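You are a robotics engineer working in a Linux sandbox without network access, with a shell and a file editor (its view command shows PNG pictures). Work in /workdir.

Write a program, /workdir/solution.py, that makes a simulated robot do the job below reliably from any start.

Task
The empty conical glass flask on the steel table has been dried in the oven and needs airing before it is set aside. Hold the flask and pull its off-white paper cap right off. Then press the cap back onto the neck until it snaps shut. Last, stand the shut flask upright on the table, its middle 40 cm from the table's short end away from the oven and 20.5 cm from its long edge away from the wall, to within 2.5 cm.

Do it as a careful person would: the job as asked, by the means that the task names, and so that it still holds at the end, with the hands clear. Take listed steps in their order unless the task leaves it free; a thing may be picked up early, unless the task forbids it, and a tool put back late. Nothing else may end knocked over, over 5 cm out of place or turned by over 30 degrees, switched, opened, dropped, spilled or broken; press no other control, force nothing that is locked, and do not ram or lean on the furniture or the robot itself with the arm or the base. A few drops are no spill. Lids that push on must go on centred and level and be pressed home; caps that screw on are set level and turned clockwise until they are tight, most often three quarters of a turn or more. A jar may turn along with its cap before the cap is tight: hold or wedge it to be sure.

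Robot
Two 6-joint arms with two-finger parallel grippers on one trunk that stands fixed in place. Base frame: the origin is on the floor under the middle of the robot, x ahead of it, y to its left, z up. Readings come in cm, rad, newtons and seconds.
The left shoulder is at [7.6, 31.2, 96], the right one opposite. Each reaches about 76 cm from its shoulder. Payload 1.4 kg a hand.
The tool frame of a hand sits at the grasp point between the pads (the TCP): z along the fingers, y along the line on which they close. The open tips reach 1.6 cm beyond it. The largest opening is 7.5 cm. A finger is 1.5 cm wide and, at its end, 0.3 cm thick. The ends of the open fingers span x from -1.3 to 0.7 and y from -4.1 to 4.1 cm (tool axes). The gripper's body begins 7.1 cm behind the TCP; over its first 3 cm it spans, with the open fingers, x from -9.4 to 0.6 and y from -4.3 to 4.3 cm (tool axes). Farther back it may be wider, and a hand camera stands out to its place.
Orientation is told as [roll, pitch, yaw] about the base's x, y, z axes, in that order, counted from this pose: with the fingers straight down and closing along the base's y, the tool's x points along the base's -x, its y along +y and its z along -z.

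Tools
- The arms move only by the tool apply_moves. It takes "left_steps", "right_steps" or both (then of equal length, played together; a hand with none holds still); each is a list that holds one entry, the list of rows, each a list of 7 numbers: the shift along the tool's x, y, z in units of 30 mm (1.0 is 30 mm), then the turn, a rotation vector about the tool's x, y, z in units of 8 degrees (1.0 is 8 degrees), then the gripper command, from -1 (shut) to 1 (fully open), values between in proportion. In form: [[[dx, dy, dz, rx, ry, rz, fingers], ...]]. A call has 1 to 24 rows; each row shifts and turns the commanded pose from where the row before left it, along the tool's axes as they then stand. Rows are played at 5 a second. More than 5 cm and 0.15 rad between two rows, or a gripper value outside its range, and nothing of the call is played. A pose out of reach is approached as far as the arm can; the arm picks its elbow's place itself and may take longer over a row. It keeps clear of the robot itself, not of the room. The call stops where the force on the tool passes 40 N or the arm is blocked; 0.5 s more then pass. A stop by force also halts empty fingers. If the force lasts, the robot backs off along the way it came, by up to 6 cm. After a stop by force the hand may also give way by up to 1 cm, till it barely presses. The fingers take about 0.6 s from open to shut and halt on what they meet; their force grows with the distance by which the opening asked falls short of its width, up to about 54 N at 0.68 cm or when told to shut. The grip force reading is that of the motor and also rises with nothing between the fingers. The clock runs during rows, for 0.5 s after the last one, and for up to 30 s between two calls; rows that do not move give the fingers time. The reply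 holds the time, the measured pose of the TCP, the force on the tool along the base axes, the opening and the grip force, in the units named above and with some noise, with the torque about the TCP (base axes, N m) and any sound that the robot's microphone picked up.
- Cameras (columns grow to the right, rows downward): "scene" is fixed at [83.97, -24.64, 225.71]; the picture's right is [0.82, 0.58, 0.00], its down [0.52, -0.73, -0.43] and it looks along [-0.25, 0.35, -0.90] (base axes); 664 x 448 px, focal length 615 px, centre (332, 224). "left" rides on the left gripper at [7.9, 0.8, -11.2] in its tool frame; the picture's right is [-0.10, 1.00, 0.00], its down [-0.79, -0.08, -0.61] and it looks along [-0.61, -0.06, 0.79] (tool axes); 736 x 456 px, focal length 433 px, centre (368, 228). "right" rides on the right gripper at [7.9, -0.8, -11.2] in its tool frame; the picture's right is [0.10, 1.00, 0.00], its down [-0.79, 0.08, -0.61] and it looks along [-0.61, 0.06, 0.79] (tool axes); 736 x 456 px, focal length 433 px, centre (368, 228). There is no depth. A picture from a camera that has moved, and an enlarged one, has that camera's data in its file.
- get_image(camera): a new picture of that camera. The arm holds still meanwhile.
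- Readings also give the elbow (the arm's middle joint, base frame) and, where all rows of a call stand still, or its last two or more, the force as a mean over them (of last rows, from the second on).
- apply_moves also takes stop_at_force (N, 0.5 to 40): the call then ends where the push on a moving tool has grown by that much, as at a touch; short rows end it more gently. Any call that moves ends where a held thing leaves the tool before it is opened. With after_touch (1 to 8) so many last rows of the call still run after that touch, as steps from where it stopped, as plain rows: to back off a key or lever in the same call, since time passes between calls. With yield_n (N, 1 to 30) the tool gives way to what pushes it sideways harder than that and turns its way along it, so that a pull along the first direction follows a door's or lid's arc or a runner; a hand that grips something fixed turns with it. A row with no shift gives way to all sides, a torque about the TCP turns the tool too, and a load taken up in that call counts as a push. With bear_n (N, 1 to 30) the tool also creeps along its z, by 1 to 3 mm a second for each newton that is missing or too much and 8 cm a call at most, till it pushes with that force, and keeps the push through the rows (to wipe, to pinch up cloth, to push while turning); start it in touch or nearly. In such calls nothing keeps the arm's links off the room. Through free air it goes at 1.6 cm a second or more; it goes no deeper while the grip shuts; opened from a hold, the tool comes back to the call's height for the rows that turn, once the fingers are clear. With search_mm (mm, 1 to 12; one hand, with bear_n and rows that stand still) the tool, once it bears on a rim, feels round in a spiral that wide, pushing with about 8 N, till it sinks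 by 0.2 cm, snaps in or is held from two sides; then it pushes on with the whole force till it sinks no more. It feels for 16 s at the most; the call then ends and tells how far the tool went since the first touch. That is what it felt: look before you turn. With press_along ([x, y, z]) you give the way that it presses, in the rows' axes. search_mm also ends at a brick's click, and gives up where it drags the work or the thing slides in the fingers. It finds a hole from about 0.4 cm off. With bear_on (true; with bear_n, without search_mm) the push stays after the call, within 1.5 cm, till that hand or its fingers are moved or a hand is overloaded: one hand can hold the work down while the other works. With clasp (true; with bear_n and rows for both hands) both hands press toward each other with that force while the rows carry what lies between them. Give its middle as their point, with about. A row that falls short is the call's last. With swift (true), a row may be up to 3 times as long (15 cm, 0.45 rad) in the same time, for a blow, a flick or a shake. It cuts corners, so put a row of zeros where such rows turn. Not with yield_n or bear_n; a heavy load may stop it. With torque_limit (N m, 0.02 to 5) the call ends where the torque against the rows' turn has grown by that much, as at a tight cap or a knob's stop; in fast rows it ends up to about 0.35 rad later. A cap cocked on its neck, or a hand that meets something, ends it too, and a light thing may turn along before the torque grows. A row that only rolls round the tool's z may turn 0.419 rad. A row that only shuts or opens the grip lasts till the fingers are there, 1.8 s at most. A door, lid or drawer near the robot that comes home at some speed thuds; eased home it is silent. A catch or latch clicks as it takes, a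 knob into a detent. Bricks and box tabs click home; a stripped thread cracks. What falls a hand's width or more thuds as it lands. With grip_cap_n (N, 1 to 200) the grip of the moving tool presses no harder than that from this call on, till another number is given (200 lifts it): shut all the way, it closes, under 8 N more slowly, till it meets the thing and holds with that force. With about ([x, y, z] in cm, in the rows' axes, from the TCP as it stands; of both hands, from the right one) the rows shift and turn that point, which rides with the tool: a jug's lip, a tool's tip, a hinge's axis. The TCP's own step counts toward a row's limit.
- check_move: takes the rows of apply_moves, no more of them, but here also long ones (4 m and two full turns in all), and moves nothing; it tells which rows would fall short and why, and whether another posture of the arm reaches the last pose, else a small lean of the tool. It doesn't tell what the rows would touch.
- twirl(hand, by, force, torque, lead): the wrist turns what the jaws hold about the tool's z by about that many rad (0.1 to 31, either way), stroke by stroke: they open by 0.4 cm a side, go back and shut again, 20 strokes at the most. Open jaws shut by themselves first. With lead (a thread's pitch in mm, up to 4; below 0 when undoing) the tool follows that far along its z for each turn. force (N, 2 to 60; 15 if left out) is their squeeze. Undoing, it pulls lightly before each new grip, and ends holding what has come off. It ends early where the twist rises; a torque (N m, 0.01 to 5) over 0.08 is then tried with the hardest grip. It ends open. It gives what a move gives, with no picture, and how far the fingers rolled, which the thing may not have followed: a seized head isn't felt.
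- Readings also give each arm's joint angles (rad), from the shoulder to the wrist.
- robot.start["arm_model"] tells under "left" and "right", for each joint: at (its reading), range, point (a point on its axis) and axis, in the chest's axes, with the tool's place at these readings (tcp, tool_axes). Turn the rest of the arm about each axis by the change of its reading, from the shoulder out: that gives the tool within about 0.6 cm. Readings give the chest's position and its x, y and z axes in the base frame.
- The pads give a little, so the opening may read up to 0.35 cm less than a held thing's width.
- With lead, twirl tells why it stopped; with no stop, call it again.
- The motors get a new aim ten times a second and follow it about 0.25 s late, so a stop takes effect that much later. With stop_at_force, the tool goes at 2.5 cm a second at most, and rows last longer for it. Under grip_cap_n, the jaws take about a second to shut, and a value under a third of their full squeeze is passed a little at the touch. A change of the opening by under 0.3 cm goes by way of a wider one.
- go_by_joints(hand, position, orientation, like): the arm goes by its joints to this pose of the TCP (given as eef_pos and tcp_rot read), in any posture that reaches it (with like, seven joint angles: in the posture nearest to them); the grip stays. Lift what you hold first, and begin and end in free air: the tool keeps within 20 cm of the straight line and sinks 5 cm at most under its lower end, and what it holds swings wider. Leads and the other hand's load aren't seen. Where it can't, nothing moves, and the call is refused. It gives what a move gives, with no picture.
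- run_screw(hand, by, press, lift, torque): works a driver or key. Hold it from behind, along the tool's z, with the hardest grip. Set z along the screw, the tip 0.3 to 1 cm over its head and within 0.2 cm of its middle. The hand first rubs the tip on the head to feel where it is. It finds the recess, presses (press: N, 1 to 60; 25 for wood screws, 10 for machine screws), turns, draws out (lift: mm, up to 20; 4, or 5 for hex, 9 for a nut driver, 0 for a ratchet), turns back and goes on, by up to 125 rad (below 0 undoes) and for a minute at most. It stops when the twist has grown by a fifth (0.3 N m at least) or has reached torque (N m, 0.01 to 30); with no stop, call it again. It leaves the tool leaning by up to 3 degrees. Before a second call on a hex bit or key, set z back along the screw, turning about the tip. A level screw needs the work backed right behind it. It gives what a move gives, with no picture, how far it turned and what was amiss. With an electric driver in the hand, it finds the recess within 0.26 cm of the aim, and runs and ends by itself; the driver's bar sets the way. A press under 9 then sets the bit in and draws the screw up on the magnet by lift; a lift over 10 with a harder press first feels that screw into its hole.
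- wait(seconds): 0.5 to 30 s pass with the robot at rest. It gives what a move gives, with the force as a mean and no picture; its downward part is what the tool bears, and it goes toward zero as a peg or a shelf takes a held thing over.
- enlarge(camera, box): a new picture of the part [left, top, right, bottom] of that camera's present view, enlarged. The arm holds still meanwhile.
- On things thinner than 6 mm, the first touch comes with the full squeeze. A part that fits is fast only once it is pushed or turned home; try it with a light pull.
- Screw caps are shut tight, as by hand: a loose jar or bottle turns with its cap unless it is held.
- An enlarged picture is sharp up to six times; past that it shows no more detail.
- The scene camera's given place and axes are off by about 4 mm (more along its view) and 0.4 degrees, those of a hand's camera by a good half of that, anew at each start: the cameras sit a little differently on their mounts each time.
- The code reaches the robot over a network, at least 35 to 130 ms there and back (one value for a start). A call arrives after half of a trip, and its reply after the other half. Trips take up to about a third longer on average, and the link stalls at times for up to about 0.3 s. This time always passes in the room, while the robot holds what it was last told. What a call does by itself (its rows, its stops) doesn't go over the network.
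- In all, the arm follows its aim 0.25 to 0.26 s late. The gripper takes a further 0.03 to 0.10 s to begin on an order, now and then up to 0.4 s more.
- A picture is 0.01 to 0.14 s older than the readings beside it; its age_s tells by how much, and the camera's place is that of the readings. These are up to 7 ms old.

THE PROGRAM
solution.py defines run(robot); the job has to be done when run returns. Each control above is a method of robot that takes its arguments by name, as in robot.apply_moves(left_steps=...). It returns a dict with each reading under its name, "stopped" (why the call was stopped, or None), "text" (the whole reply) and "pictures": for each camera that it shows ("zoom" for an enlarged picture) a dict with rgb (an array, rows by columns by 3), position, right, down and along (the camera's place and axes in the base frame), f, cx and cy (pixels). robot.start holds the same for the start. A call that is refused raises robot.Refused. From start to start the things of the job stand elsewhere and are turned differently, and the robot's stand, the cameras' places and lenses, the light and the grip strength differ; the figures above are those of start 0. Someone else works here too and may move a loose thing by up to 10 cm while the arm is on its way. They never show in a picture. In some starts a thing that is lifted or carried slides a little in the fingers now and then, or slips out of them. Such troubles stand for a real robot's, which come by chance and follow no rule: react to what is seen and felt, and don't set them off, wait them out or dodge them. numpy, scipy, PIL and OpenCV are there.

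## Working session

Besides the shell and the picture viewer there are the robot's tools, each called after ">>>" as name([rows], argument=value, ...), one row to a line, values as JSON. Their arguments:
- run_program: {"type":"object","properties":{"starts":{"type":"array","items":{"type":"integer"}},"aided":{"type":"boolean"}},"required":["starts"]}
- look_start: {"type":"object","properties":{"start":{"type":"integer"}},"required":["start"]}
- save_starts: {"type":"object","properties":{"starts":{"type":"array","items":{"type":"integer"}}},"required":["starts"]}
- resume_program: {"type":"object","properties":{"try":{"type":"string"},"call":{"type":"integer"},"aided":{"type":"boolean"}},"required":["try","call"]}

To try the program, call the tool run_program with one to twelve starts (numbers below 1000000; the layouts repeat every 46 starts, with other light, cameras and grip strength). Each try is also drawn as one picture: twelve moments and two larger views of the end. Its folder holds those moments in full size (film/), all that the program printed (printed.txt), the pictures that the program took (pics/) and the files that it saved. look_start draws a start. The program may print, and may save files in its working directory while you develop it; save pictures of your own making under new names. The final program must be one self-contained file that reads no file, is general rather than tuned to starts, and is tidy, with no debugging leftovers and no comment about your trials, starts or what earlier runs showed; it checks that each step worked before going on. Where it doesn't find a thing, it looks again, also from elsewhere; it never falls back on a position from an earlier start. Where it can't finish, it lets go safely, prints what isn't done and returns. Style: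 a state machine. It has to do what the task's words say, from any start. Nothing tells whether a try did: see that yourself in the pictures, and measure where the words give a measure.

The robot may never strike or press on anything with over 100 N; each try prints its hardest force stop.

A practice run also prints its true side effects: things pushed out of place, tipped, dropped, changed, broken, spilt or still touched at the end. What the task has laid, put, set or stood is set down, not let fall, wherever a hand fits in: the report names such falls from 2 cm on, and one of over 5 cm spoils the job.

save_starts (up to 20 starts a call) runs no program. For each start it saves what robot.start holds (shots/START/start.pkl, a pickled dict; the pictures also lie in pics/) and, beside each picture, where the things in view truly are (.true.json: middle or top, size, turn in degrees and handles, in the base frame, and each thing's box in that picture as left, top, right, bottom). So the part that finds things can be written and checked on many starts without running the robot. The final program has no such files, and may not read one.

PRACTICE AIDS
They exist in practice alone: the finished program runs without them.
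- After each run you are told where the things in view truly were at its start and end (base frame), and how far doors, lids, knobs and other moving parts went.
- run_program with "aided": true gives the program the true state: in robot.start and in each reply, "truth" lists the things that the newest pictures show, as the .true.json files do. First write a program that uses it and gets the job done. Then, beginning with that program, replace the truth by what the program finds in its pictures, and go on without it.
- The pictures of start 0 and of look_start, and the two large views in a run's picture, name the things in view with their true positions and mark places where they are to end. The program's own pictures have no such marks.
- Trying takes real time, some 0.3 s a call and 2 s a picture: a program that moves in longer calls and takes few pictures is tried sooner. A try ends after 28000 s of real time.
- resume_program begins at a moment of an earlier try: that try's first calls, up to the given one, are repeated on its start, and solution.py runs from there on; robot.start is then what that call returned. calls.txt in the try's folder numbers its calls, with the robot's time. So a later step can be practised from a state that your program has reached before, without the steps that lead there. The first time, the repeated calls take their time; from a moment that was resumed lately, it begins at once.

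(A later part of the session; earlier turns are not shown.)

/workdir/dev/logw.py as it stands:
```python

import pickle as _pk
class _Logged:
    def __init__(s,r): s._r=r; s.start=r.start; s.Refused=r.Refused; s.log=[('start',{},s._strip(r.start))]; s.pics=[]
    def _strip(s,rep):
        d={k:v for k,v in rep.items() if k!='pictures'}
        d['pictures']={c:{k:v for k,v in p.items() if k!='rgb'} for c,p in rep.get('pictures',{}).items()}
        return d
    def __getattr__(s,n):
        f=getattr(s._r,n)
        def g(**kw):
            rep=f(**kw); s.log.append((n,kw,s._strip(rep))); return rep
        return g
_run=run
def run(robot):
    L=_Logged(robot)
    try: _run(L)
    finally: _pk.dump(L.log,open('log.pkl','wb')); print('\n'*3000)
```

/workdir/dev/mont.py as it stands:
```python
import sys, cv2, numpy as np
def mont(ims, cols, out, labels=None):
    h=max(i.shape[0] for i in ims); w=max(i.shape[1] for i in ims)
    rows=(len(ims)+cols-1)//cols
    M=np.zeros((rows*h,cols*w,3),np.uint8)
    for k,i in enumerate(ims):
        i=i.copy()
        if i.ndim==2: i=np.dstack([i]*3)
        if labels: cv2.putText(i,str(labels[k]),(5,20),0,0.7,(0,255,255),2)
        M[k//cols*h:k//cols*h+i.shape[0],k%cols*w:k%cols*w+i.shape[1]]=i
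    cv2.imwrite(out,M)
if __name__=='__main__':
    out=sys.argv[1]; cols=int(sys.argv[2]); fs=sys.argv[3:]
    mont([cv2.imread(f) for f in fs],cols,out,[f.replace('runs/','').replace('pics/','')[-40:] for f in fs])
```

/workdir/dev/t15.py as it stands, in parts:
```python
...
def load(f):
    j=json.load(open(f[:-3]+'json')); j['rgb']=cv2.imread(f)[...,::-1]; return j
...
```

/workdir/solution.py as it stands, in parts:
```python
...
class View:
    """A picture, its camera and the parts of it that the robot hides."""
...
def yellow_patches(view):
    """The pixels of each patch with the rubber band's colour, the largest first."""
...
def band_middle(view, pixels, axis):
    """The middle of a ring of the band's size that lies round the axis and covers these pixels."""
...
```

```bash
cd /workdir && sed -n 520,1083p solution.py
```

```text
def grip_pose(foot, grip, back=0.0, rise=0.0):
    """The tool's pose for a grip on the flask with this foot, or some way back and up from it."""
    roll = turn(level(grip.heading) * grip.roll)
    offset = UP * (grip.height - BAND_HEIGHT) - level(grip.heading) * (grip.short + back)
    return foot + UP * (BAND_HEIGHT + rise) + roll @ offset, roll @ tool_axes(grip.heading, grip.dip)


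def approach(arm, foot, grip):
    """The poses from which a hand looks at the flask on its way in, and last the grip's own."""
    bend = grip.heading - straight_heading(arm, foot)
    return [grip_pose(foot, grip._replace(heading=grip.heading - 0.5 * bend, dip=0.6, height=13.5), 15.0),
            grip_pose(foot, grip._replace(heading=grip.heading - 0.1 * bend, dip=0.42, height=9.0), 8.5),
            grip_pose(foot, grip, 4.5, 0.2),
            grip_pose(foot, grip)]


def carry_path(foot, grip, target, heading, bow):
    """The flask's feet and the hand's grips along a carry that bows out sideways by so much."""
    aside = unit(np.cross(UP, target - foot)) * bow
    return [(foot + (target - foot) * share + aside * np.sin(np.pi * share),
             grip._replace(heading=grip.heading + (heading - grip.heading) * share)) for share in np.linspace(0, 1, 9)]


class Planner:
    """Chooses hands, grips and places by their strain: how near they come to joints' ends and to things."""

    def __init__(self, arms, table, blocks):
        self.arms, self.table, self.blocks = arms, table, blocks

    def crowding(self, centres, radii):
        places, heights = self.table.place(centres), centres[:, 2] - TABLE_HEIGHT
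        gaps = [np.hypot(np.linalg.norm(places - np.clip(places, low, high), axis=1), np.maximum(heights - top, 0))
                for low, high, top in self.blocks]
        return 12.0 * np.exp(-1.5 * np.min(np.array(gaps) - radii))

    def strain(self, arm, poses):
        balls = np.array([[7.9, -0.8 * inward(arm), -11.2, 1.8], [0, 4, 1, 1], [0, -4, 1, 1],
                          [-4, 6, -11, 3.5], [-4, -6, -11, 3.5]])
        q, worst = np.array([0.2, 0.5, 1.5, 0.0, 1.2, 0.0]), np.zeros(5)
        for pose in poses:
            q, miss = arm.solve(pose, q)
            if miss > 2.0:
                return np.inf
            travel = min(*np.delete(q - arm.low, 2), *(arm.high - q))
            room = np.array([q[2] - arm.STRETCHED, np.pi / 2 - abs(q[4] - np.pi / 2), travel])
            centres = np.vstack([pose[0] + balls[:, :3] @ pose[1].T, arm.forward(q)[2][2:]])
            crowding = self.crowding(centres, np.r_[balls[:, 3], np.full(4, 4.5)])
            worst = np.maximum(worst, np.r_[((0.5, 0.22, 0.1) / np.maximum(room, 1e-3)) ** 2, crowding, 8 * miss])
        return worst.sum()

    def eased(self, arm, foot, grip):
        """The grip, turned a little toward the arm's straight line where its reach is short."""
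        bend = grip.heading - straight_heading(arm, foot)

        def cost(turned):
            return self.strain(arm, approach(arm, foot, turned)[:0:-1]) + ((turned.heading - grip.heading) / 0.11) ** 2

        return min((grip._replace(heading=grip.heading - bend * share) for share in np.linspace(0, 0.3, 11)), key=cost)

    def carry(self, foot, target, held=None):
        """The easiest way to carry the flask to a target; held is the arm and grip that have it already."""
        options = []
        for arm in [held[0]] if held else self.arms:
            for shape, cost in [(held[1][1:], 0.0)] if held else CONE_GRIPS:
                def graded(point, first):
                    headings = straight_heading(arm, point) + inward(arm) * np.radians(np.arange(-36, 61, 12))
                    grips = [Grip(heading, *shape) for heading in headings]
                    return [(self.strain(arm, approach(arm, point, grip)[first:][::-1]), grip) for grip in grips]

                ends = graded(target, 1)
                for before, grip in [(0.0, held[1])] if held else graded(foot, 0):
                    options += [Carry(cost + before + after + 0.2 * abs(end.heading - grip.heading) + abs(bow) / 12,
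                                      arm, grip, target, end.heading, bow) for after, end in ends for bow in (0, 6, -6)]
        best = None
        for option in sorted(options, key=lambda option: option.strain)[:80]:
            if option.strain >= (best.strain if best else HOPELESS):
                break
            path = carry_path(foot, *option[2:])
            poses = [grip_pose(*step, rise=CARRY_LIFT) for step in path]
            bulges = np.array([step[0] + 2.0 * UP for step in path[1:-1]])
            strain = option.strain + self.strain(option.arm, poses) + self.crowding(bulges, FOOT_RADIUS)
            if strain < (best.strain if best else HOPELESS):
                best = option._replace(strain=strain)
        return best

    def work(self, foot):
        """The easiest way for the hands to face each other across the flask: one on the cone, one on the cap."""
        options = []
        for holder, puller in (self.arms, self.arms[::-1]):
            angles = np.radians(np.arange(72, 105, 4))
            holds = [Grip(inward(holder) * angle, *HOLD_GRIP) for angle in angles]
            holds = [(0.5 * self.strain(holder, approach(holder, foot, grip)[::-1]), grip) for grip in holds]
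            pulls = [Grip(inward(puller) * angle, *CAP_GRIP) for angle in angles]
            pulls = [(self.strain(puller, [grip_pose(foot, grip, rise=RAISED_LIFT), *approach(puller, foot, grip)]),
                      grip) for grip in pulls]
            swap = np.interp(norm(self.table.point(GOAL) - holder.points[0]), (66, 74), (0, 1.5))
            for (first, hold), (second, pull) in product(holds, pulls):
                askew = ((abs(hold.heading - pull.heading) - np.pi) / 0.16) ** 2
                options.append(Work(first + second + askew + swap, holder, hold, puller, pull))
        return min(options, key=lambda option: option.strain)

    def work_place(self, foot):
        """The free spot of the table, well inside its edges, where both hands work most easily."""
        def free(spot):
            return self.table.place(spot).min() > FOOT_RADIUS and self.crowding(spot[None], FOOT_RADIUS) < 0.5

        def cost(spot):
            return self.work(spot).strain + 0.4 * max(7 - self.table.place(spot).min(), 0) + 0.03 * norm(spot - foot)

        lines = grid(np.arange(-6.0, 9.1, 3.0), np.arange(51.0, 63.0, 0.25))
        spots = [next(filter(free, (np.array([x, y, TABLE_HEIGHT]) for y, x in line)), None) for line in lines]
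        return min((spot for spot in spots if spot is not None), key=cost, default=foot)

    def cap_place(self, arm, foot):
        """The poses by which this arm comes down to stand the cap on a free spot of the table."""
        spots = self.table.point(grid(np.arange(8.0, 53.0, 4.0), np.arange(8.0, 53.0, 4.0)).reshape(-1, 2))
        spots = [spot for spot in spots if norm(spot - foot) > 14 and self.crowding(spot[None], 5.0) < 0.5]
        ways = [[grip_pose(spot, Grip(straight_heading(arm, spot), *LAYING_GRIP), rise=rise)
                 for rise in (16.0, 2.5, 0.0)] for spot in spots]
        flask = self.table.place(foot)
        wary = Planner(self.arms, self.table, [*self.blocks, (flask - FOOT_RADIUS, flask + FOOT_RADIUS, LIP_HEIGHT)])
        return min(ways, key=lambda poses: wary.strain(arm, poses) + 0.05 * norm(poses[0][0] - arm.pose[0]))

# ---------------------------------------------------------------- moving and looking

class Trouble(Exception):
    """A step has not worked out."""


class Body:
    """The robot's moves and senses."""

    def __init__(self, robot):
        self.robot = robot
        self.arms = [Arm(robot.start, side) for side in SIDES]
        self.cap_shut = True

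    def take_in(self, reply):
        """Note a reply's readings, and listen for the cap: it pops open and snaps shut."""
        heard = str(reply.get("heard"))
        if "pop" in heard or "snap" in heard:
            self.cap_shut = heard.rfind("snap") > heard.rfind("pop")
        for arm in self.arms:
            arm.read(reply)

    def play(self, rows, **options):
        """Play rows for some arms. Tells whether they all ran."""
        for first in range(0, max(map(len, rows.values())), 24):
            steps = {arm.side + "_steps": [part[first:first + 24]] for arm, part in rows.items()}
            reply = self.robot.apply_moves(**steps, **options)
            self.take_in(reply)
            for arm in self.arms:
                if reply["stopped"] or any(key.startswith(arm.side + " hand out of reach") for key in reply):
                    arm.command, arm.sag = arm.pose, np.zeros(6)
            if reply["stopped"]:
                return False
        return True

    def move(self, paths, step=3.0, push=None):
        """Lead arms through poses, so many cm a row. With a push (N), they are in touch with something."""
        legs = {arm: list(zip([arm.pose, *path], path)) for arm, path in paths.items()}
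        lengths = [[max(norm(b[0] - a[0]), 25 * norm(rotvec(b[1] @ a[1].T))) for a, b in part]
                   for part in legs.values()]
        counts = np.max(lengths, axis=0) // step + 1
        rows = {}
        for arm, part in legs.items():
            poses = [between(*leg, (k + 1) / count) for leg, count in zip(part, counts) for k in range(int(count))]
            rows[arm] = arm.rows(poses, None if push is None else [push] * len(poses))
        ran = self.play(rows)
        if ran and push is None:
            for arm in paths:
                arm.learn_lead()
        return ran

    def reach(self, arm, pose, step=3.0, within=0.5):
        """Go to a pose through free air, and come to rest this near to it if the joints allow."""
        lead = arm.sag
        for _ in range(4):
            if not self.move({arm: [pose]}, step):
                raise Trouble(f"the {arm.side} hand was stopped")
            if norm(arm.pose[0] - arm.wanted[0]) < within:
                break
        if norm(arm.pose[0] - pose[0]) > within + 0.8:
            arm.sag = lead
            raise Trouble(f"the {arm.side} hand did not get to its place")

    def lean(self, arm, pose, force):
        """Hold a pose and push downward with this force."""
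        self.move({arm: [pose, pose]}, 0.5, -force * UP)

    def lower(self, arm, pose):
        """Lower a held thing to a pose, and on from there till the table stops it."""
        for force in (0.0, 1.5, 3.0, 4.5, 6.0):
            before = arm.pose[0][2]
            self.lean(arm, pose, force)
            pushing = force > 2 or arm.pose[0][2] > pose[0][2] + 1.5
            if arm.opening < 3.0 or pushing and before - arm.pose[0][2] < 0.2:
                break

    def fingers(self, arm, value, force=30):
        arm.fingers = value
        self.play({arm: [[0, 0, 0, 0, 0, 0, value]]}, grip_cap_n=force)

    def wait(self, seconds):
        self.take_in(self.robot.wait(seconds=seconds))

    def scene(self):
        view = View(self.robot.get_image(camera="scene")["pictures"]["scene"])
        hide_arms(view, self.arms)
        return view

    def hand_view(self, arm):
        return View(self.robot.get_image(camera=arm.side)["pictures"][arm.side])


# ---------------------------------------------------------------- the job

class Job:
    """A state machine: each state is a method that checks its own work and gives the next state."""

    PATIENCE = 14  # troubles
    CLEAR_LIFT, HOVER_LIFT, NEST_LIFT, ENTERED_LIFT = 4.7, 5.3, 3.95, 2.5  # of the cap over its seat
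    ENTRY_TILT = 0.25
    ENTRY_SHIFTS = ((-0.1, 0.0), (-0.6, 0.3), (0.5, 0.3), (-0.1, -0.5), (-0.1, 0.7), (-1.1, 0.0), (1.0, 0.0))

    def __init__(self, robot):
        self.body = Body(robot)
        self.table = self.planner = self.work = self.carry = None
        self.flask = self.hint = None  # its foot as the scene camera tells it, and roughly as a hand's camera does
        self.holder = self.foot = self.grip = None  # the arm that has the flask, and its foot as that arm tells it
        self.unladen = None  # that arm's lead without the flask's weight
        self.seat = self.anchor = None  # with the cap home: the pulling hand's pose and the holding hand's place
        self.aired = False
        self.visits = Counter()

    def run(self):
        state = self.unfold
        while state is not None:
            self.visits[state.__name__] += 1
            try:
                state = state()
            except (Trouble, self.body.robot.Refused) as trouble:
                print(f"Trouble in {state.__name__}: {trouble}")
                self.visits["troubles"] += 1
                state = self.recover if self.visits["troubles"] < self.PATIENCE + 4 else self.report

    # ---- finding out what is next

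    def unfold(self):
        """Raise both hands over the table's height and bring them to rest, out of the scene camera's way."""
        lowest = [-np.inf, -np.inf, TABLE_HEIGHT + 9]
        self.body.move({arm: [(np.maximum(arm.pose[0], lowest), arm.pose[1]), rest_pose(arm)]
                        for arm in self.body.arms})
        return self.survey

    def survey(self):
        view, hint, self.hint = self.body.scene(), self.hint, None
        self.table = self.table or find_table(view)
        seen = self.table and find_cap(view, self.table)
        self.flask = hint if seen is None else seen
        if self.flask is None:
            return self.search
        self.planner = Planner(self.body.arms, self.table, find_obstacles(view, self.table, self.flask))
        return self.inspect if seen is None else self.decide

    def search(self):
        """Look with the hands' cameras from over the table, and leave the arms where they hide other parts of it."""
        round_ = self.visits["search"]
        if round_ > 9:
            print("The flask was not found." if self.table else "The table was not found.")
            return self.report
        if self.table:
            self.body.move({arm: [rest_pose(arm, (2.0, 16.0, 9.0)[round_ % 3])] for arm in self.body.arms})
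            middle, nearest = self.table.point((FREE_LENGTH / 2, TABLE_WIDTH / 2), BAND_HEIGHT), np.inf
            for arm in self.body.arms:
                band = find_band(self.body.hand_view(arm), middle, UP, 36.0)
                if band is not None and abs(band[2] - middle[2]) < 6 and norm(band - arm.pose[0]) < nearest:
                    self.hint, nearest = self.table.point(self.table.place(band)), norm(band - arm.pose[0])
        self.body.move({arm: [rest_pose(arm, (3.0, 0.0, -2.0)[round_ % 3])] for arm in self.body.arms})
        return self.survey

    def inspect(self):
        """The scene camera does not show the flask: measure its place from close by with a hand's camera."""
        way = self.planner.carry(self.flask, self.flask)
        if way is None:
            raise Trouble("no hand reaches the place where the flask is seen")
        foot, _ = self.aim(way.arm, way.grip, 8.0)
        self.withdraw(way.arm)
        self.flask = self.table.point(self.table.place(foot))
        return self.decide

    def decide(self):
        if self.visits["decide"] > 18 or self.visits["troubles"] >= self.PATIENCE:
            return self.report
        if self.aired and self.body.cap_shut:
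            if self.miss() < min(1.0 + 0.25 * self.visits["set_down"], 2.0):
                return self.report
            self.carry = self.planner.carry(self.flask, self.table.point(GOAL))
        else:
            self.work = self.planner.work(self.flask)
            spot = self.planner.work_place(self.flask) if self.work.strain > 3.5 else self.flask
            if self.work.strain < min(self.planner.work(spot).strain + 1.5 + 5 * self.visits["set_down"], HOPELESS):
                return self.hold_flask
            self.carry = self.planner.carry(self.flask, spot)
        if self.carry is None:
            raise Trouble("no hand can carry the flask from where it is seen")
        return self.pick_up

    def miss(self):
        return norm(self.table.place(self.flask) - GOAL)

    def aim(self, arm, grip, doubt=5.0):
        """Bring an open hand up to the flask, which may be so far from where it was seen, aiming anew by the
        hand's camera at each halt. Gives the flask's foot and the grip as that arm's readings tell them."""
        foot, heading = self.flask, grip.heading
        for halt, (step, within, leeway) in enumerate(((3.0, 1.0, doubt), (1.5, 0.4, 3.5), (1.2, 0.25, 3.0))):
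            self.body.reach(arm, approach(arm, foot, grip)[halt], step, within)
            if halt == 1 and self.holder is None:
                seen = find_cap(self.body.scene(), self.table)
                if seen is not None and 1.5 < norm(seen - self.flask) < 15:
                    raise Trouble("the flask has moved")
            expected, axis = foot + BAND_HEIGHT * UP, turn(level(grip.heading) * grip.roll) @ UP
            view = self.body.hand_view(arm)
            band = find_band(view, expected, axis, leeway)
            if band is None:
                raise Trouble("the flask is not where it was seen")
            fitted, axis, evidence = fit_outline(view, band, axis)
            trust = (0.3, 0.5, 0.0)[halt]  # in the distance along the line of sight
            if evidence > 0.3 and view.shows(view.project(foot + 4.0 * UP)):
                band, trust = fitted, (0.6, 0.9, 0.6)[halt]
                grip = grip._replace(roll=np.clip(swing(UP, axis) @ level(grip.heading), -0.16, 0.16))
            sight = unit(band - view.place)
            foot = foot + (band - expected) - (1 - trust) * sight * ((band - expected) @ sight)
            if halt < 2:
                grip = self.planner.eased(arm, foot, grip._replace(heading=heading))
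        self.body.reach(arm, grip_pose(foot, grip, 4.0), 1.0, 0.3)
        return foot, grip

    def take(self, arm, grip):
        """Close a hand on the flask's cone."""
        self.foot, grip = self.aim(arm, grip)
        pose = grip_pose(self.foot, grip)
        self.body.reach(arm, pose, 1.0, 0.15)
        self.grip = grip._replace(short=grip.short + (pose[0] - arm.pose[0]) @ level(grip.heading))
        self.body.fingers(arm, -1, 28)
        self.holder, self.unladen = arm, arm.sag
        if not self.has_flask():
            raise Trouble("the fingers did not close on the flask's cone")

    def has_flask(self):
        return self.holder is not None and self.holder.fingers < 0 and 4.75 < self.holder.opening < 7.0

    # ---- carrying the flask

    def pick_up(self):
        self.take(self.carry.arm, self.carry.grip)
        return self.carry_over

    def carry_over(self):
        """Carry the flask low over the table."""
        arm, target = self.holder, self.carry.target + (self.foot - self.flask)
        path = carry_path(self.foot, self.grip, target, self.carry.heading, self.carry.bow)
        poses = [grip_pose(*step, rise=CARRY_LIFT) for step in path]
        self.body.reach(arm, poses[0], 0.6, 0.4)
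        for leg in (poses[1:3], poses[3:6], poses[6:]):
            if not (self.body.move({arm: leg}, 1.3) and self.has_flask()):
                raise Trouble("the flask slipped")
        self.body.reach(arm, poses[-1], 0.6, 0.4)
        return self.set_down

    def set_down(self):
        arm = self.holder
        arm.sag = self.unladen
        if arm.opening > 3.0:
            self.body.lower(arm, (arm.pose[0] * FLAT + grip_pose(self.foot, self.grip)[0] * UP, arm.pose[1]))
        return self.let_go

    def let_go(self):
        self.withdraw(self.holder)
        self.holder = self.seat = None
        return self.survey

    def withdraw(self, arm):
        """Ease off, open the fingers, back out and go to rest."""
        if arm.fingers < 1:
            self.body.lean(arm, arm.pose, 0.0)
            self.body.fingers(arm, 1)
        place, axes = arm.pose
        if norm(place - rest_pose(arm)[0]) > 10:
            back = -unit(axes[:, 2] * FLAT)
            unbend = turn(0.4 * (straight_heading(arm, place) - np.arctan2(axes[1, 2], axes[0, 2])) * UP)
            clear = place + 12.0 * (unbend @ back) + max(2.0, TABLE_HEIGHT + 14 - place[2]) * UP
            self.body.move({arm: [(place + 5.5 * back + 0.5 * UP, axes), (clear, unbend @ axes)]}, 1.4)
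        self.body.move({arm: [rest_pose(arm)]})

    # ---- taking the cap off and putting it back

    def hold_flask(self):
        self.take(self.work.holder, self.work.hold)
        return self.press_flask

    def press_flask(self):
        """Press the flask onto the table, so that it stays there when the cap is pulled."""
        pose = self.holder.pose
        for force in (3.0, 8.0):
            self.body.lean(self.holder, pose, force)
            if self.holder.pose[0][2] < pose[0][2] - 1.2:
                raise Trouble("the flask does not bear the hand")
        return self.grip_cap

    def grip_cap(self):
        arm = self.work.puller
        foot, grip = self.aim(arm, self.work.pull)
        lead, anchor = arm.sag, self.holder.pose[0]
        for within in (1.0, 0.6, 0.15):
            self.body.reach(arm, grip_pose(foot, grip), 1.0, within)
            if norm(self.holder.pose[0] - anchor) > 0.12:  # the other hand feels a touch
                arm.sag = lead
                self.body.reach(arm, grip_pose(foot, grip, 0.6), 1.0, 0.15)
                break
        self.body.fingers(arm, -1, 40)
        self.body.lean(arm, arm.pose, 0.0)
        lift = 0.0 if self.seat is None else self.cap_lift()
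        self.seat, self.anchor = (arm.pose[0] - lift * UP, arm.pose[1]), self.holder.pose[0]
        if not self.has_cap():
            raise Trouble("the fingers did not close on the cap")
        return self.press_cap if self.aired and lift < self.ENTERED_LIFT else self.pull_cap

    def has_cap(self):
        return self.seat is not None and abs(self.work.puller.opening - 2 * CAP_RADIUS) < 0.7

    def cap_lift(self):
        return (self.work.puller.pose[0] - self.cap_pose(0.0)[0])[2]

    def cap_pose(self, lift, ahead=0.0, aside=0.0, tilt=0.0):
        """The hand's pose that puts the cap's mouth so far from its seat, with its top leaning toward the robot."""
        place, axes = self.seat
        forward, way = unit(axes[:, 2] * FLAT), -inward(self.work.puller)
        mouth = (CAP_MOUTH - self.work.pull.height) * UP + self.work.pull.short * forward
        roll = turn(axes[:, 2] * tilt * way)
        shift = lift * UP + ahead * forward + aside * way * np.cross(UP, forward)
        return place + (self.holder.pose[0] - self.anchor) + mouth + shift - roll @ mouth, roll @ axes

    def slide_cap(self, way, arrived, limit):
        """Work the cap up or down the neck in short steps.
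        Where it sticks, rock it and push harder, up to a limit (N)."""
        force = 0.0
        for _ in range(30):
            if not (self.has_cap() and self.has_flask()):
                raise Trouble(f"the {'flask' if self.has_cap() else 'cap'} slipped out of the fingers")
            if arrived() or force > limit:
                break
            lift, rock = self.cap_lift(), float(force > 2)
            path = [self.cap_pose(lift + way * step, 0.25 * rock * sway, 0.0, 0.04 * rock * sway)
                    for step, sway in ((0.4, 1), (0.7, -1), (1.0, 0))]
            self.body.move({self.work.puller: path}, 0.8, way * force * UP)
            force = 0.0 if way * (self.cap_lift() - lift) > 0.4 else force + 1.5
        return arrived()

    def pull_cap(self):
        """Pull the cap till it is clear of the neck."""
        if not self.slide_cap(1, lambda: self.cap_lift() > self.CLEAR_LIFT, 10.0):
            raise Trouble("the cap is stuck on the neck")
        self.body.cap_shut = False
        return self.enter_cap if self.aired else self.air_flask

    def air_flask(self):
        """Hold the cap away from the open neck for a moment."""
        self.body.reach(self.work.puller, self.cap_pose(RAISED_LIFT), 0.8, 1.0)
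        self.body.reach(self.work.puller, self.cap_pose(AIRING_LIFT, -AIRING_BACK), 1.0)
        self.body.wait(2.0)
        self.aired = True
        self.body.reach(self.work.puller, self.cap_pose(RAISED_LIFT), 1.0, 1.0)
        return self.enter_cap

    def enter_cap(self):
        """Hook the tilted cap's low rim over the lip, wiggle it across till it nests, and level it."""
        arm, tilt, attempt = self.work.puller, self.ENTRY_TILT, self.visits["enter_cap"] - 1
        if not self.has_cap():
            raise Trouble("the cap slipped out of the fingers")
        if attempt >= 2 * len(self.ENTRY_SHIFTS):
            return self.lay_cap_down
        ahead, aside = self.ENTRY_SHIFTS[attempt % len(self.ENTRY_SHIFTS)]
        self.body.reach(arm, self.cap_pose(self.HOVER_LIFT, ahead), 0.8, 0.25)
        self.body.reach(arm, self.cap_pose(self.HOVER_LIFT, ahead, aside - 0.9, tilt), 0.8, 0.25)
        rows = np.arange(24)
        lifts = np.interp(rows, (0, 3, 12, 18, 23), (5.0, 4.0, 3.7, 3.0, 2.8))
        wiggles = 0.45 * np.sin((rows - 7) * np.pi / 4) * np.interp(rows, (6, 7, 17, 23), (0, 1, 1, 0.4))
        slides = np.interp(rows, (0, 3, 14, 23), (-0.9, -0.8, 0.6, 0.7))
        path = [self.cap_pose(*place, tilt) for place in zip(lifts, ahead + wiggles, aside + slides)]
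        self.body.play({arm: arm.rows(path, np.outer(np.interp(rows, (12, 18), (0, -0.8)), UP))})
        if self.cap_lift() > self.NEST_LIFT or not self.has_cap():
            return self.pull_cap
        path = [self.cap_pose(2.8 - 0.6 * share, ahead + 0.27 * np.sin(3 * np.pi * share), aside + 0.7 - 0.4 * share,
                              tilt * (1 - share)) for share in np.linspace(0, 1, 12)]
        self.body.play({arm: arm.rows(path, [-0.8 * UP] * len(path))})
        if not self.slide_cap(-1, lambda: self.cap_lift() < self.ENTERED_LIFT, 1.5):
            return self.pull_cap
        self.seat = (self.seat[0] + (arm.pose[0] - self.cap_pose(0.0)[0]) * FLAT, self.seat[1])
        return self.press_cap

    def press_cap(self):
        """Press the cap down till it snaps."""
        snapped = self.slide_cap(-1, lambda: self.body.cap_shut, 12.0)
        return self.release_cap if snapped else self.pull_cap

    def release_cap(self):
        """Let go of the cap. If it stays shut and the other hand's grip is unchanged, that hand carries the flask."""
        width, self.seat = self.holder.opening, None
        self.withdraw(self.work.puller)
        if not self.body.cap_shut or abs(self.holder.opening - width) > 0.25:
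            return self.let_go
        self.body.lean(self.holder, self.holder.pose, 0.0)
        self.carry = self.planner.carry(self.flask, self.table.point(GOAL), (self.holder, self.grip))
        return self.carry_over if self.carry and self.carry.strain < 4 else self.let_go

    # ---- when things go wrong

    def recover(self):
        """Go on with a loose cap while the flask is still held; else free both hands and take a new look."""
        self.body.wait(0.5)
        hopeful = self.has_flask() and self.visits["troubles"] < self.PATIENCE
        if self.has_cap() and self.cap_lift() > self.ENTERED_LIFT:
            return self.pull_cap if hopeful else self.lay_cap_down
        for arm in self.body.arms:
            if arm is not self.holder:
                self.withdraw(arm)
        if hopeful and self.seat is not None and not self.body.cap_shut:
            return self.seek_cap
        return self.set_down if self.holder else self.survey

    def seek_cap(self):
        """The cap has left the fingers: look for it on the neck."""
        if self.visits["seek_cap"] <= 3:
            return self.press_flask
        print("The cap was not found on the neck.")
        self.withdraw(self.holder)
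        return self.report

    def lay_cap_down(self):
        """Give up on the cap: let go of the flask, and stand the cap on the table."""
        arm = self.work.puller
        self.body.move({arm: [self.cap_pose(AIRING_LIFT), self.cap_pose(AIRING_LIFT, -AIRING_BACK)]}, 1.0)
        self.withdraw(self.holder)
        self.holder = self.seat = None
        *way, pose = self.planner.cap_place(arm, self.flask)
        self.body.move({arm: way}, 1.5)
        self.body.lower(arm, pose)
        self.withdraw(arm)
        return self.report

    def report(self):
        undone = [what for what, done in (
            ("the cap has not been pulled off", self.aired),
            ("the cap is not snapped shut", self.body.cap_shut),
            ("the flask does not stand at its place", self.flask is not None and self.miss() < 2.5)) if not done]
        print("Not done: " + "; ".join(undone) + "." if undone else
              f"Done: the flask is aired, shut and {self.miss():.1f} cm from its place.")


def run(robot):
    Job(robot).run()
```

View /workdir/runs/047_start302/film.png

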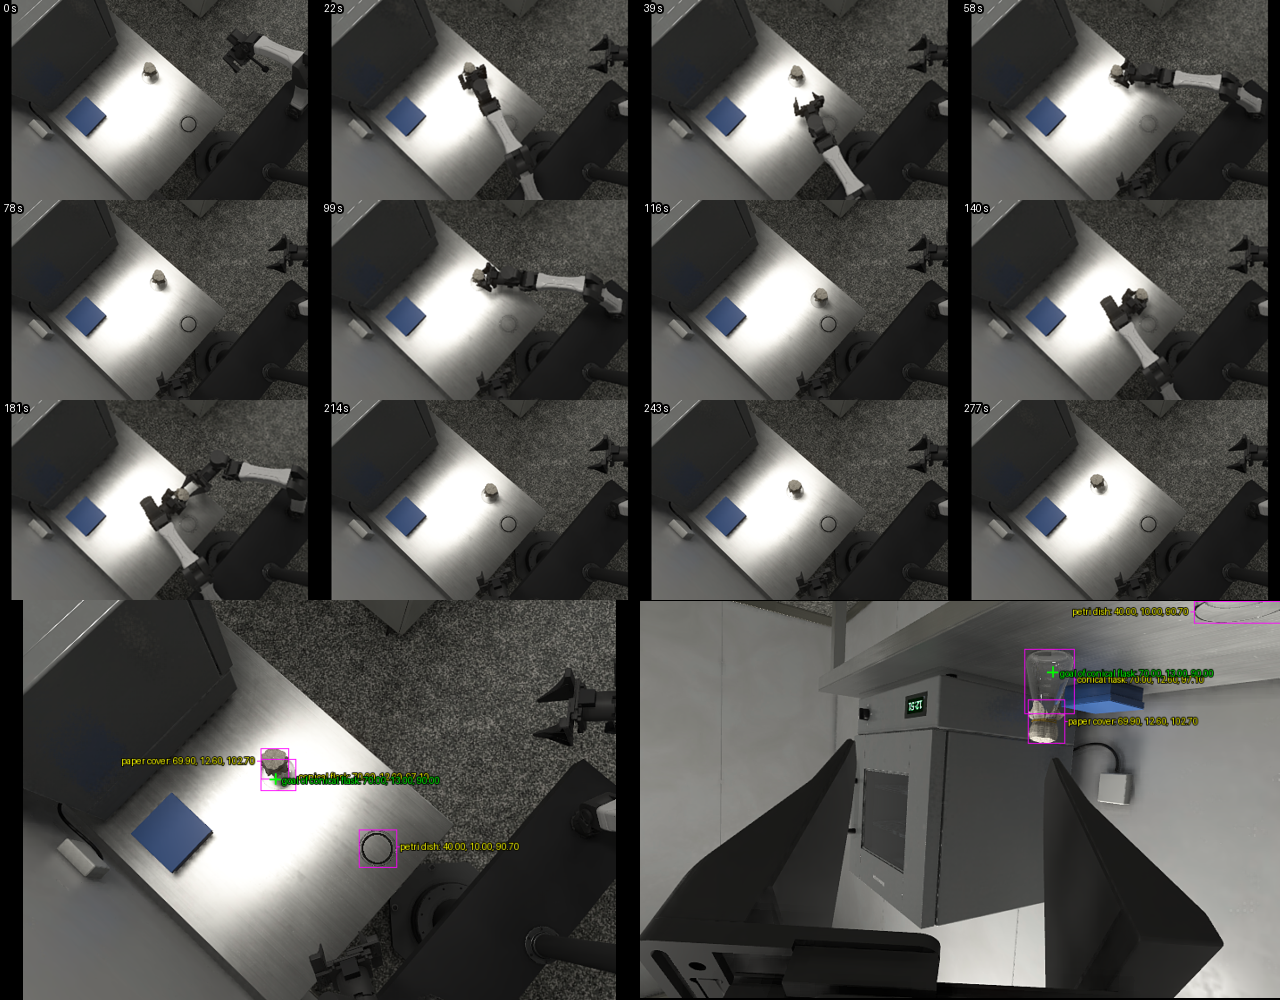

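```bash
cd /workdir && cat dev/v.py; cat runs/047_start302/calls.txt | cut -c1-220 | sed -n 1,110p
```

```text
import cv2,sys,glob
sys.path.insert(0,'dev')
from mont import mont
P=sorted(glob.glob('runs/%s*'%sys.argv[1]))[-1]+'/pics/'
sc=float(sys.argv[2]); cols=int(sys.argv[3])
fs=[f for k in sys.argv[4:] for f in sorted(glob.glob(P+'%03d_*.png'%int(k)))]
import json
ims=[]
for f in fs:
    i=cv2.imread(f)
    if json.load(open(f[:-3]+'json'))['position'][2]<180: i=i[::-1,::-1].copy()
    ims.append(cv2.resize(i,None,fx=sc,fy=sc,interpolation=cv2.INTER_AREA))
mont(ims,cols,'dev/m1.png',[f.split('/')[-1][:-4] for f in fs])
1 3.4 s apply_moves
2 3.5 s get_image
3 13.6 s apply_moves
4 13.6 s get_image
5 15.6 s apply_moves
6 15.7 s get_image
7 15.9 s get_image
8 17.6 s apply_moves
9 18.3 s apply_moves
10 18.4 s get_image
11 19.3 s apply_moves
12 20.1 s apply_moves
13 21.6 s apply_moves
14 22.4 s apply_moves
15 23.1 s apply_moves
16 24.5 s apply_moves
17 25.8 s apply_moves
18 27.5 s apply_moves
19 28.5 s apply_moves
20 30.8 s apply_moves
21 31.9 s wait
22 32.6 s apply_moves
23 34.4 s apply_moves
24 35.3 s apply_moves
25 36.3 s apply_moves
26 39.0 s apply_moves
27 41.7 s apply_moves
28 41.8 s get_image
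29 50.5 s apply_moves
30 50.6 s get_image
31 52.6 s apply_moves
32 52.6 s get_image
33 52.9 s get_image
34 54.6 s apply_moves
35 54.6 s get_image
36 55.6 s apply_moves
37 56.9 s apply_moves
38 58.5 s apply_moves
39 59.6 s apply_moves
40 60.6 s apply_moves
41 61.5 s apply_moves
42 62.6 s apply_moves
43 64.5 s apply_moves
44 65.5 s wait
45 66.2 s apply_moves
46 68.4 s apply_moves
47 70.4 s apply_moves
48 71.3 s apply_moves
49 72.3 s apply_moves
50 74.9 s apply_moves
51 78.0 s apply_moves
52 78.1 s get_image
53 85.7 s apply_moves
54 85.8 s get_image
55 87.8 s apply_moves
56 87.8 s get_image
57 88.0 s get_image
58 89.6 s apply_moves
59 89.6 s get_image
60 90.6 s apply_moves
61 92.0 s apply_moves
62 92.7 s apply_moves
63 93.5 s apply_moves
64 94.2 s apply_moves
65 95.8 s apply_moves
66 96.9 s apply_moves
67 97.9 s apply_moves
68 98.8 s apply_moves
69 99.8 s apply_moves
70 101.1 s apply_moves
71 102.9 s apply_moves
72 104.7 s apply_moves
73 105.5 s apply_moves
74 107.1 s apply_moves
75 108.0 s apply_moves
76 109.0 s apply_moves
77 110.0 s apply_moves
78 110.9 s apply_moves
79 113.7 s apply_moves
80 116.4 s apply_moves
81 116.5 s get_image
82 119.8 s apply_moves
83 119.9 s get_image
84 121.0 s wait
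85 123.7 s apply_moves
86 124.9 s apply_moves
87 125.7 s apply_moves
88 125.7 s get_image
89 129.2 s apply_moves
90 129.2 s get_image
91 131.9 s apply_moves
92 131.9 s get_image
93 132.2 s get_image
94 134.1 s apply_moves
95 134.1 s get_image
96 135.1 s apply_moves
97 136.5 s apply_moves
98 137.3 s apply_moves
99 138.1 s apply_moves
100 138.8 s apply_moves
101 140.2 s apply_moves
102 141.1 s apply_moves
103 142.1 s apply_moves
104 144.4 s apply_moves
105 144.5 s get_image
106 146.7 s apply_moves
107 146.8 s get_image
108 149.2 s apply_moves
109 149.3 s get_image
110 150.1 s apply_moves
```

```bash
cd /workdir && python3 dev/v.py 047_start302 0.9 2 96 98 104 106
```

```text
(no output)
```

View /workdir/dev/m1.png

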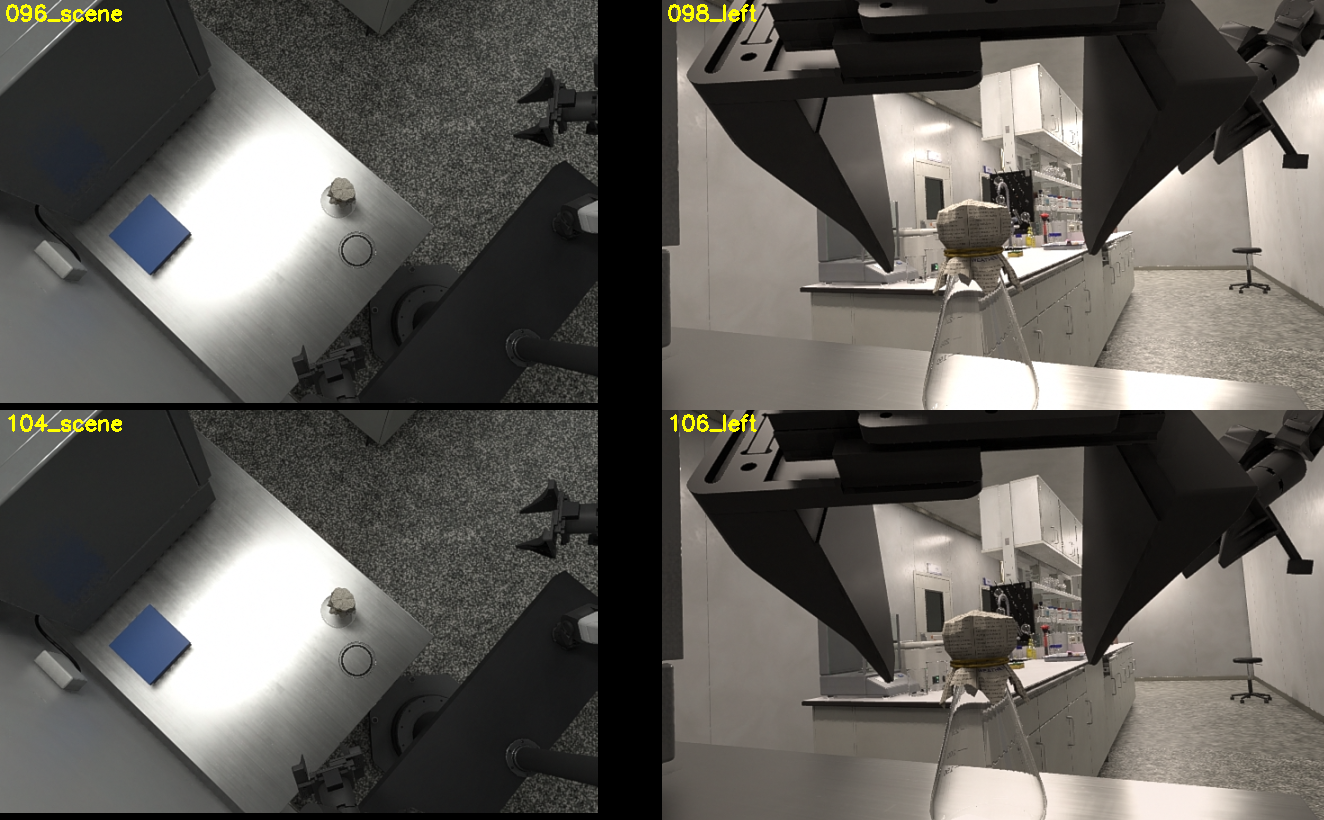

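```bash
cd /workdir && cat > dev/t20.py <<'EOF'
import sys, json, numpy as np, cv2
sys.path.insert(0,'.')
import solution as S
ims=[]
for f in sys.argv[1:]:
    d=json.load(open(f[:-3]+'json')); d['rgb']=cv2.imread(f)[...,::-1]
    v=S.View(d); im=cv2.imread(f)
    ps=S.yellow_patches(v)
    for k,p in enumerate(ps):
        print(f,k,len(p),p.min(0),p.max(0),S.band_middle(v,p,S.UP))
        im[p[:,1],p[:,0]]=[(0,0,255),(255,0,0),(0,255,0),(255,0,255)][k]
    c=ps[0].mean(0).astype(int)
    ims.append(cv2.resize(im[max(c[1]-60,0):c[1]+60,c[0]-90:c[0]+90][::-1,::-1],None,fx=3.5,fy=3.5,interpolation=cv2.INTER_NEAREST))
cv2.imwrite('dev/m1.png',np.hstack(ims))
EOF
python3 dev/t20.py runs/047_start302/pics/098_left.png runs/047_start302/pics/106_left.png
```

```text
runs/047_start302/pics/098_left.png 0 654 [336 169] [421 181] [ 47.85571227   9.49876866 101.49905935]
runs/047_start302/pics/106_left.png 0 639 [334 168] [414 181] [ 48.87186985   8.10830678 101.41770454]
```

View /workdir/dev/m1.png

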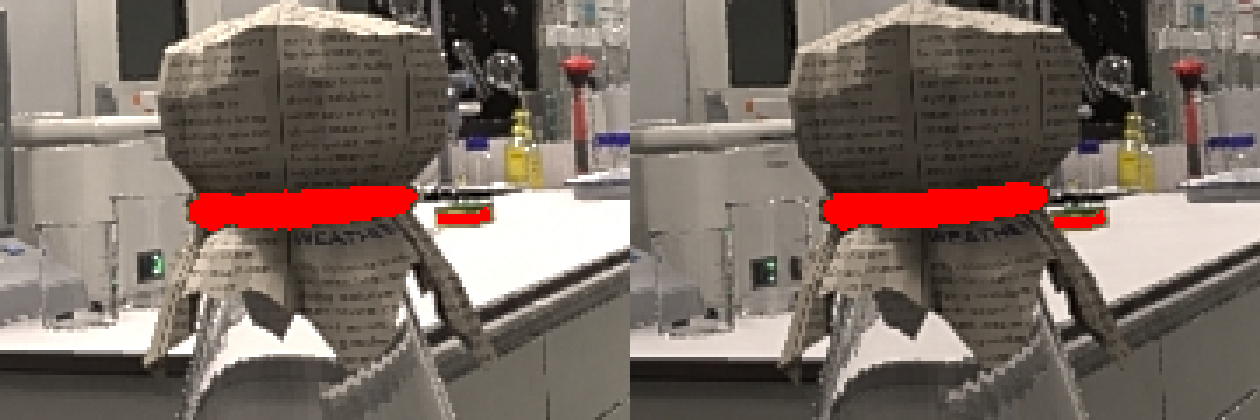

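```bash
cd /workdir && cat > dev/t21.py <<'EOF'
import sys, json, glob, numpy as np, cv2, pickle
from multiprocessing import Pool
sys.path.insert(0,'.')
import solution as S
cv2.setNumThreads(1)
def one(f):
    d=json.load(open(f[:-3]+'json')); d['rgb']=cv2.imread(f)[...,::-1]
    v=S.View(d)
    ps=S.yellow_patches(v)
    if not ps: return f,None
    p=ps[0]
    m=np.zeros(v.grey.shape,np.uint8); m[p[:,1],p[:,0]]=1
    n,l=cv2.connectedComponents(m)
    c=np.bincount(l[m>0]); q=np.argwhere(l==c.argmax())[:,::-1]
    return f,(p,q)
if __name__=='__main__':
    fs=[f for r in range(36,60) for f in sorted(glob.glob('runs/%03d_*/pics/*_left.png'%r)+glob.glob('runs/%03d_*/pics/*_right.png'%r)) if '/000_' not in f]
    print(len(fs))
    R=Pool().map(one,fs,chunksize=8)
    pickle.dump(R,open('dev/t21.pkl','wb'))
    for f,r in R:
        if r is None: continue
        p,q=r
        wp,wq=np.ptp(p[:,0])+1,np.ptp(q[:,0])+1
        if wp>1.05*wq and wp>30: print(f,len(p),len(q),wp,wq,round(len(q)/len(p),2),round(wq/wp,2))
EOF
nproc; time python3 dev/t21.py
```

```text
2
764
runs/042_start250/pics/039_left.png 413 375 73 63 0.91 0.86
runs/045_start276/pics/008_left.png 567 553 79 69 0.98 0.87
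runs/046_start284/pics/005_left.png 336 316 66 61 0.94 0.92
runs/047_start302/pics/098_left.png 654 608 86 65 0.93 0.76
runs/047_start302/pics/106_left.png 639 596 81 64 0.93 0.79
real	0m31.657s
user	0m46.188s
sys	0m9.681s
```

```bash
cd /workdir && python3 dev/t20.py runs/042_start250/pics/039_left.png runs/045_start276/pics/008_left.png runs/046_start284/pics/005_left.png
```

```text
runs/042_start250/pics/039_left.png 0 413 [330 196] [402 212] [ 48.8835621    5.13753935 102.45747728]
runs/045_start276/pics/008_left.png 0 567 [341 232] [419 251] [ 55.18569948  10.00990229 102.10551404]
runs/046_start284/pics/005_left.png 0 336 [342 198] [407 210] [ 53.74560979   7.14624478 102.61551192]
runs/046_start284/pics/005_left.png 1 42 [279 181] [293 184] [ 82.39032459 -89.32162289  94.46622483]
```

View /workdir/dev/m1.png

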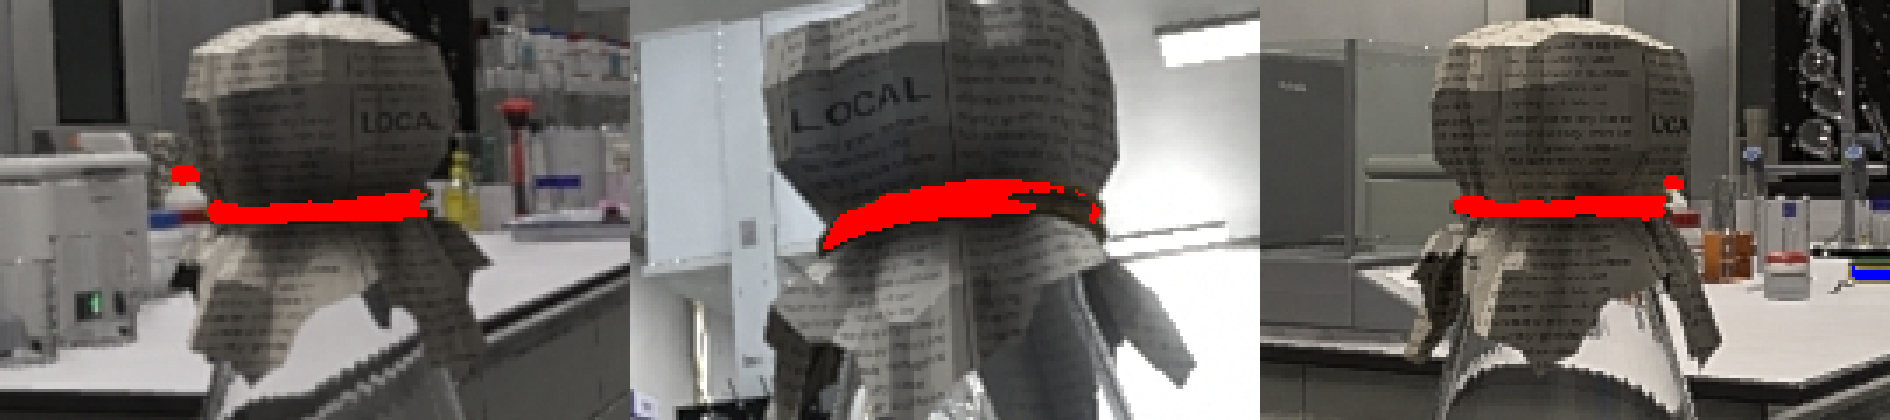

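```bash
cd /workdir/dev && cat ed.py mk.sh && grep -n "def find_band" -A14 p2_hand.py && grep -n "def aim" -A40 p5_job.py; cd ..; cat runs/0[34]*/printed.txt | grep -i "trouble" | sed 's/^.*Trouble/Trouble/' | sort | uniq -c | sort -rn
```

```text
def sub(f,a,b):
    f='/workdir/dev/'+{1:'p1_core',2:'p2_hand',3:'p3_scene',4:'p4_plan',5:'p5_job'}[f]+'.py'
    s=open(f).read(); assert s.count(a)==1,(f,a,s.count(a)); open(f,'w').write(s.replace(a,b))
cd /workdir
if [ "$1" = final ]; then cat dev/p[1-9]_*.py | grep -v '#DBG' > solution.py; else cat dev/p[1-9]_*.py $2 dev/logw.py > solution.py; fi
python3 -m py_compile solution.py && wc -l solution.py; rm -rf __pycache__
103:def find_band(view, expected, axis, within):
104-    """The middle of the cap's band, if it is seen this near to where it is expected.
105-    Its distance, which is told from its width, may be off by a tenth on top of that."""
106-    for pixels in yellow_patches(view):
107-        middle = band_middle(view, pixels, axis) if view.shows(pixels, 1).all() else None
108-        if middle is not None:
109-            scale = np.clip(norm(expected - view.place) / norm(middle - view.place), 0.88, 1.08)
110-            if norm(view.place + scale * (middle - view.place) - expected) < within:
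111-                return middle
112-    return None
113-
114-
115-def edge_evidence(view, pixels, outward, reach):
116-    """For each outline pixel and each step outward from it: how much an outermost edge shows there."""
117-    steps = np.arange(-reach, reach + 0.25, 0.5)
197:    def aim(self, arm, grip, doubt=5.0):
198-        """Bring an open hand up to the flask, which may be so far from where it was seen, aiming anew by the
199-        hand's camera at each halt. Gives the flask's foot and the grip as that arm's readings tell them."""
200-        foot, heading = self.flask, grip.heading
201-        for halt, (step, within, leeway) in enumerate(((3.0, 1.0, doubt), (1.5, 0.4, 3.5), (1.2, 0.25, 3.0))):
202-            self.body.reach(arm, approach(arm, foot, grip)[halt], step, within)
203-            if halt == 1 and self.holder is None:
204-                seen = find_cap(self.body.scene(), self.table)
205-                if seen is not None and 1.5 < norm(seen - self.flask) < 15:
206-                    raise Trouble("the flask has moved")
207-            expected, axis = foot + BAND_HEIGHT * UP, turn(level(grip.heading) * grip.roll) @ UP
208-            view = self.body.hand_view(arm)
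209-            band = find_band(view, expected, axis, leeway)
210-            if band is None:
211-                raise Trouble("the flask is not where it was seen")
212-            fitted, axis, evidence = fit_outline(view, band, axis)
213-            print("  look", arm.side, halt, "band", band - expected, "fit", fitted - band, "roll %.1f ev %.2f" % (np.degrees(swing(UP, axis) @ level(grip.heading)), evidence))  #DBG
214-            trust = (0.3, 0.5, 0.0)[halt]  # in the distance along the line of sight
215-            if evidence > 0.3 and view.shows(view.project(foot + 4.0 * UP)):
216-                band, trust = fitted, (0.6, 0.9, 0.6)[halt]
217-                grip = grip._replace(roll=np.clip(swing(UP, axis) @ level(grip.heading), -0.16, 0.16))
218-            sight = unit(band - view.place)
219-            foot = foot + (band - expected) - (1 - trust) * sight * ((band - expected) @ sight)
220-            if halt < 2:
221-                grip = self.planner.eased(arm, foot, grip._replace(heading=heading))
222-                print("  eased %.1f" % np.degrees(grip.heading - heading))  #DBG
223-        self.body.reach(arm, grip_pose(foot, grip, 4.0), 1.0, 0.3)
224-        return foot, grip
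225-
226-    def take(self, arm, grip):
227-        """Close a hand on the flask's cone."""
228-        self.foot, grip = self.aim(arm, grip)
229-        pose = grip_pose(self.foot, grip)
230-        self.body.reach(arm, pose, 1.0, 0.15)
231-        self.grip = grip._replace(short=grip.short + (pose[0] - arm.pose[0]) @ level(grip.heading))
232-        self.body.fingers(arm, -1, 28)
233-        print("  took", arm.side, arm.opening, self.foot, np.degrees(self.grip.roll), "short %.2f" % self.grip.short)  #DBG
234-        self.holder, self.unladen = arm, arm.sag
235-        if not self.has_flask():
236-            raise Trouble("the fingers did not close on the flask's cone")
237-
     18 Trouble in carry_over: the flask slipped
      2 Trouble in hold_flask: the flask is not where it was seen
      1 Trouble in pick_up: the flask is not where it was seen
      1 Trouble in inspect: no hand reaches the place where the flask is seen
      1 Trouble in decide: no hand can carry the flask from where it is seen
      1 Trouble in carry_over: the right hand did not get to its place
```

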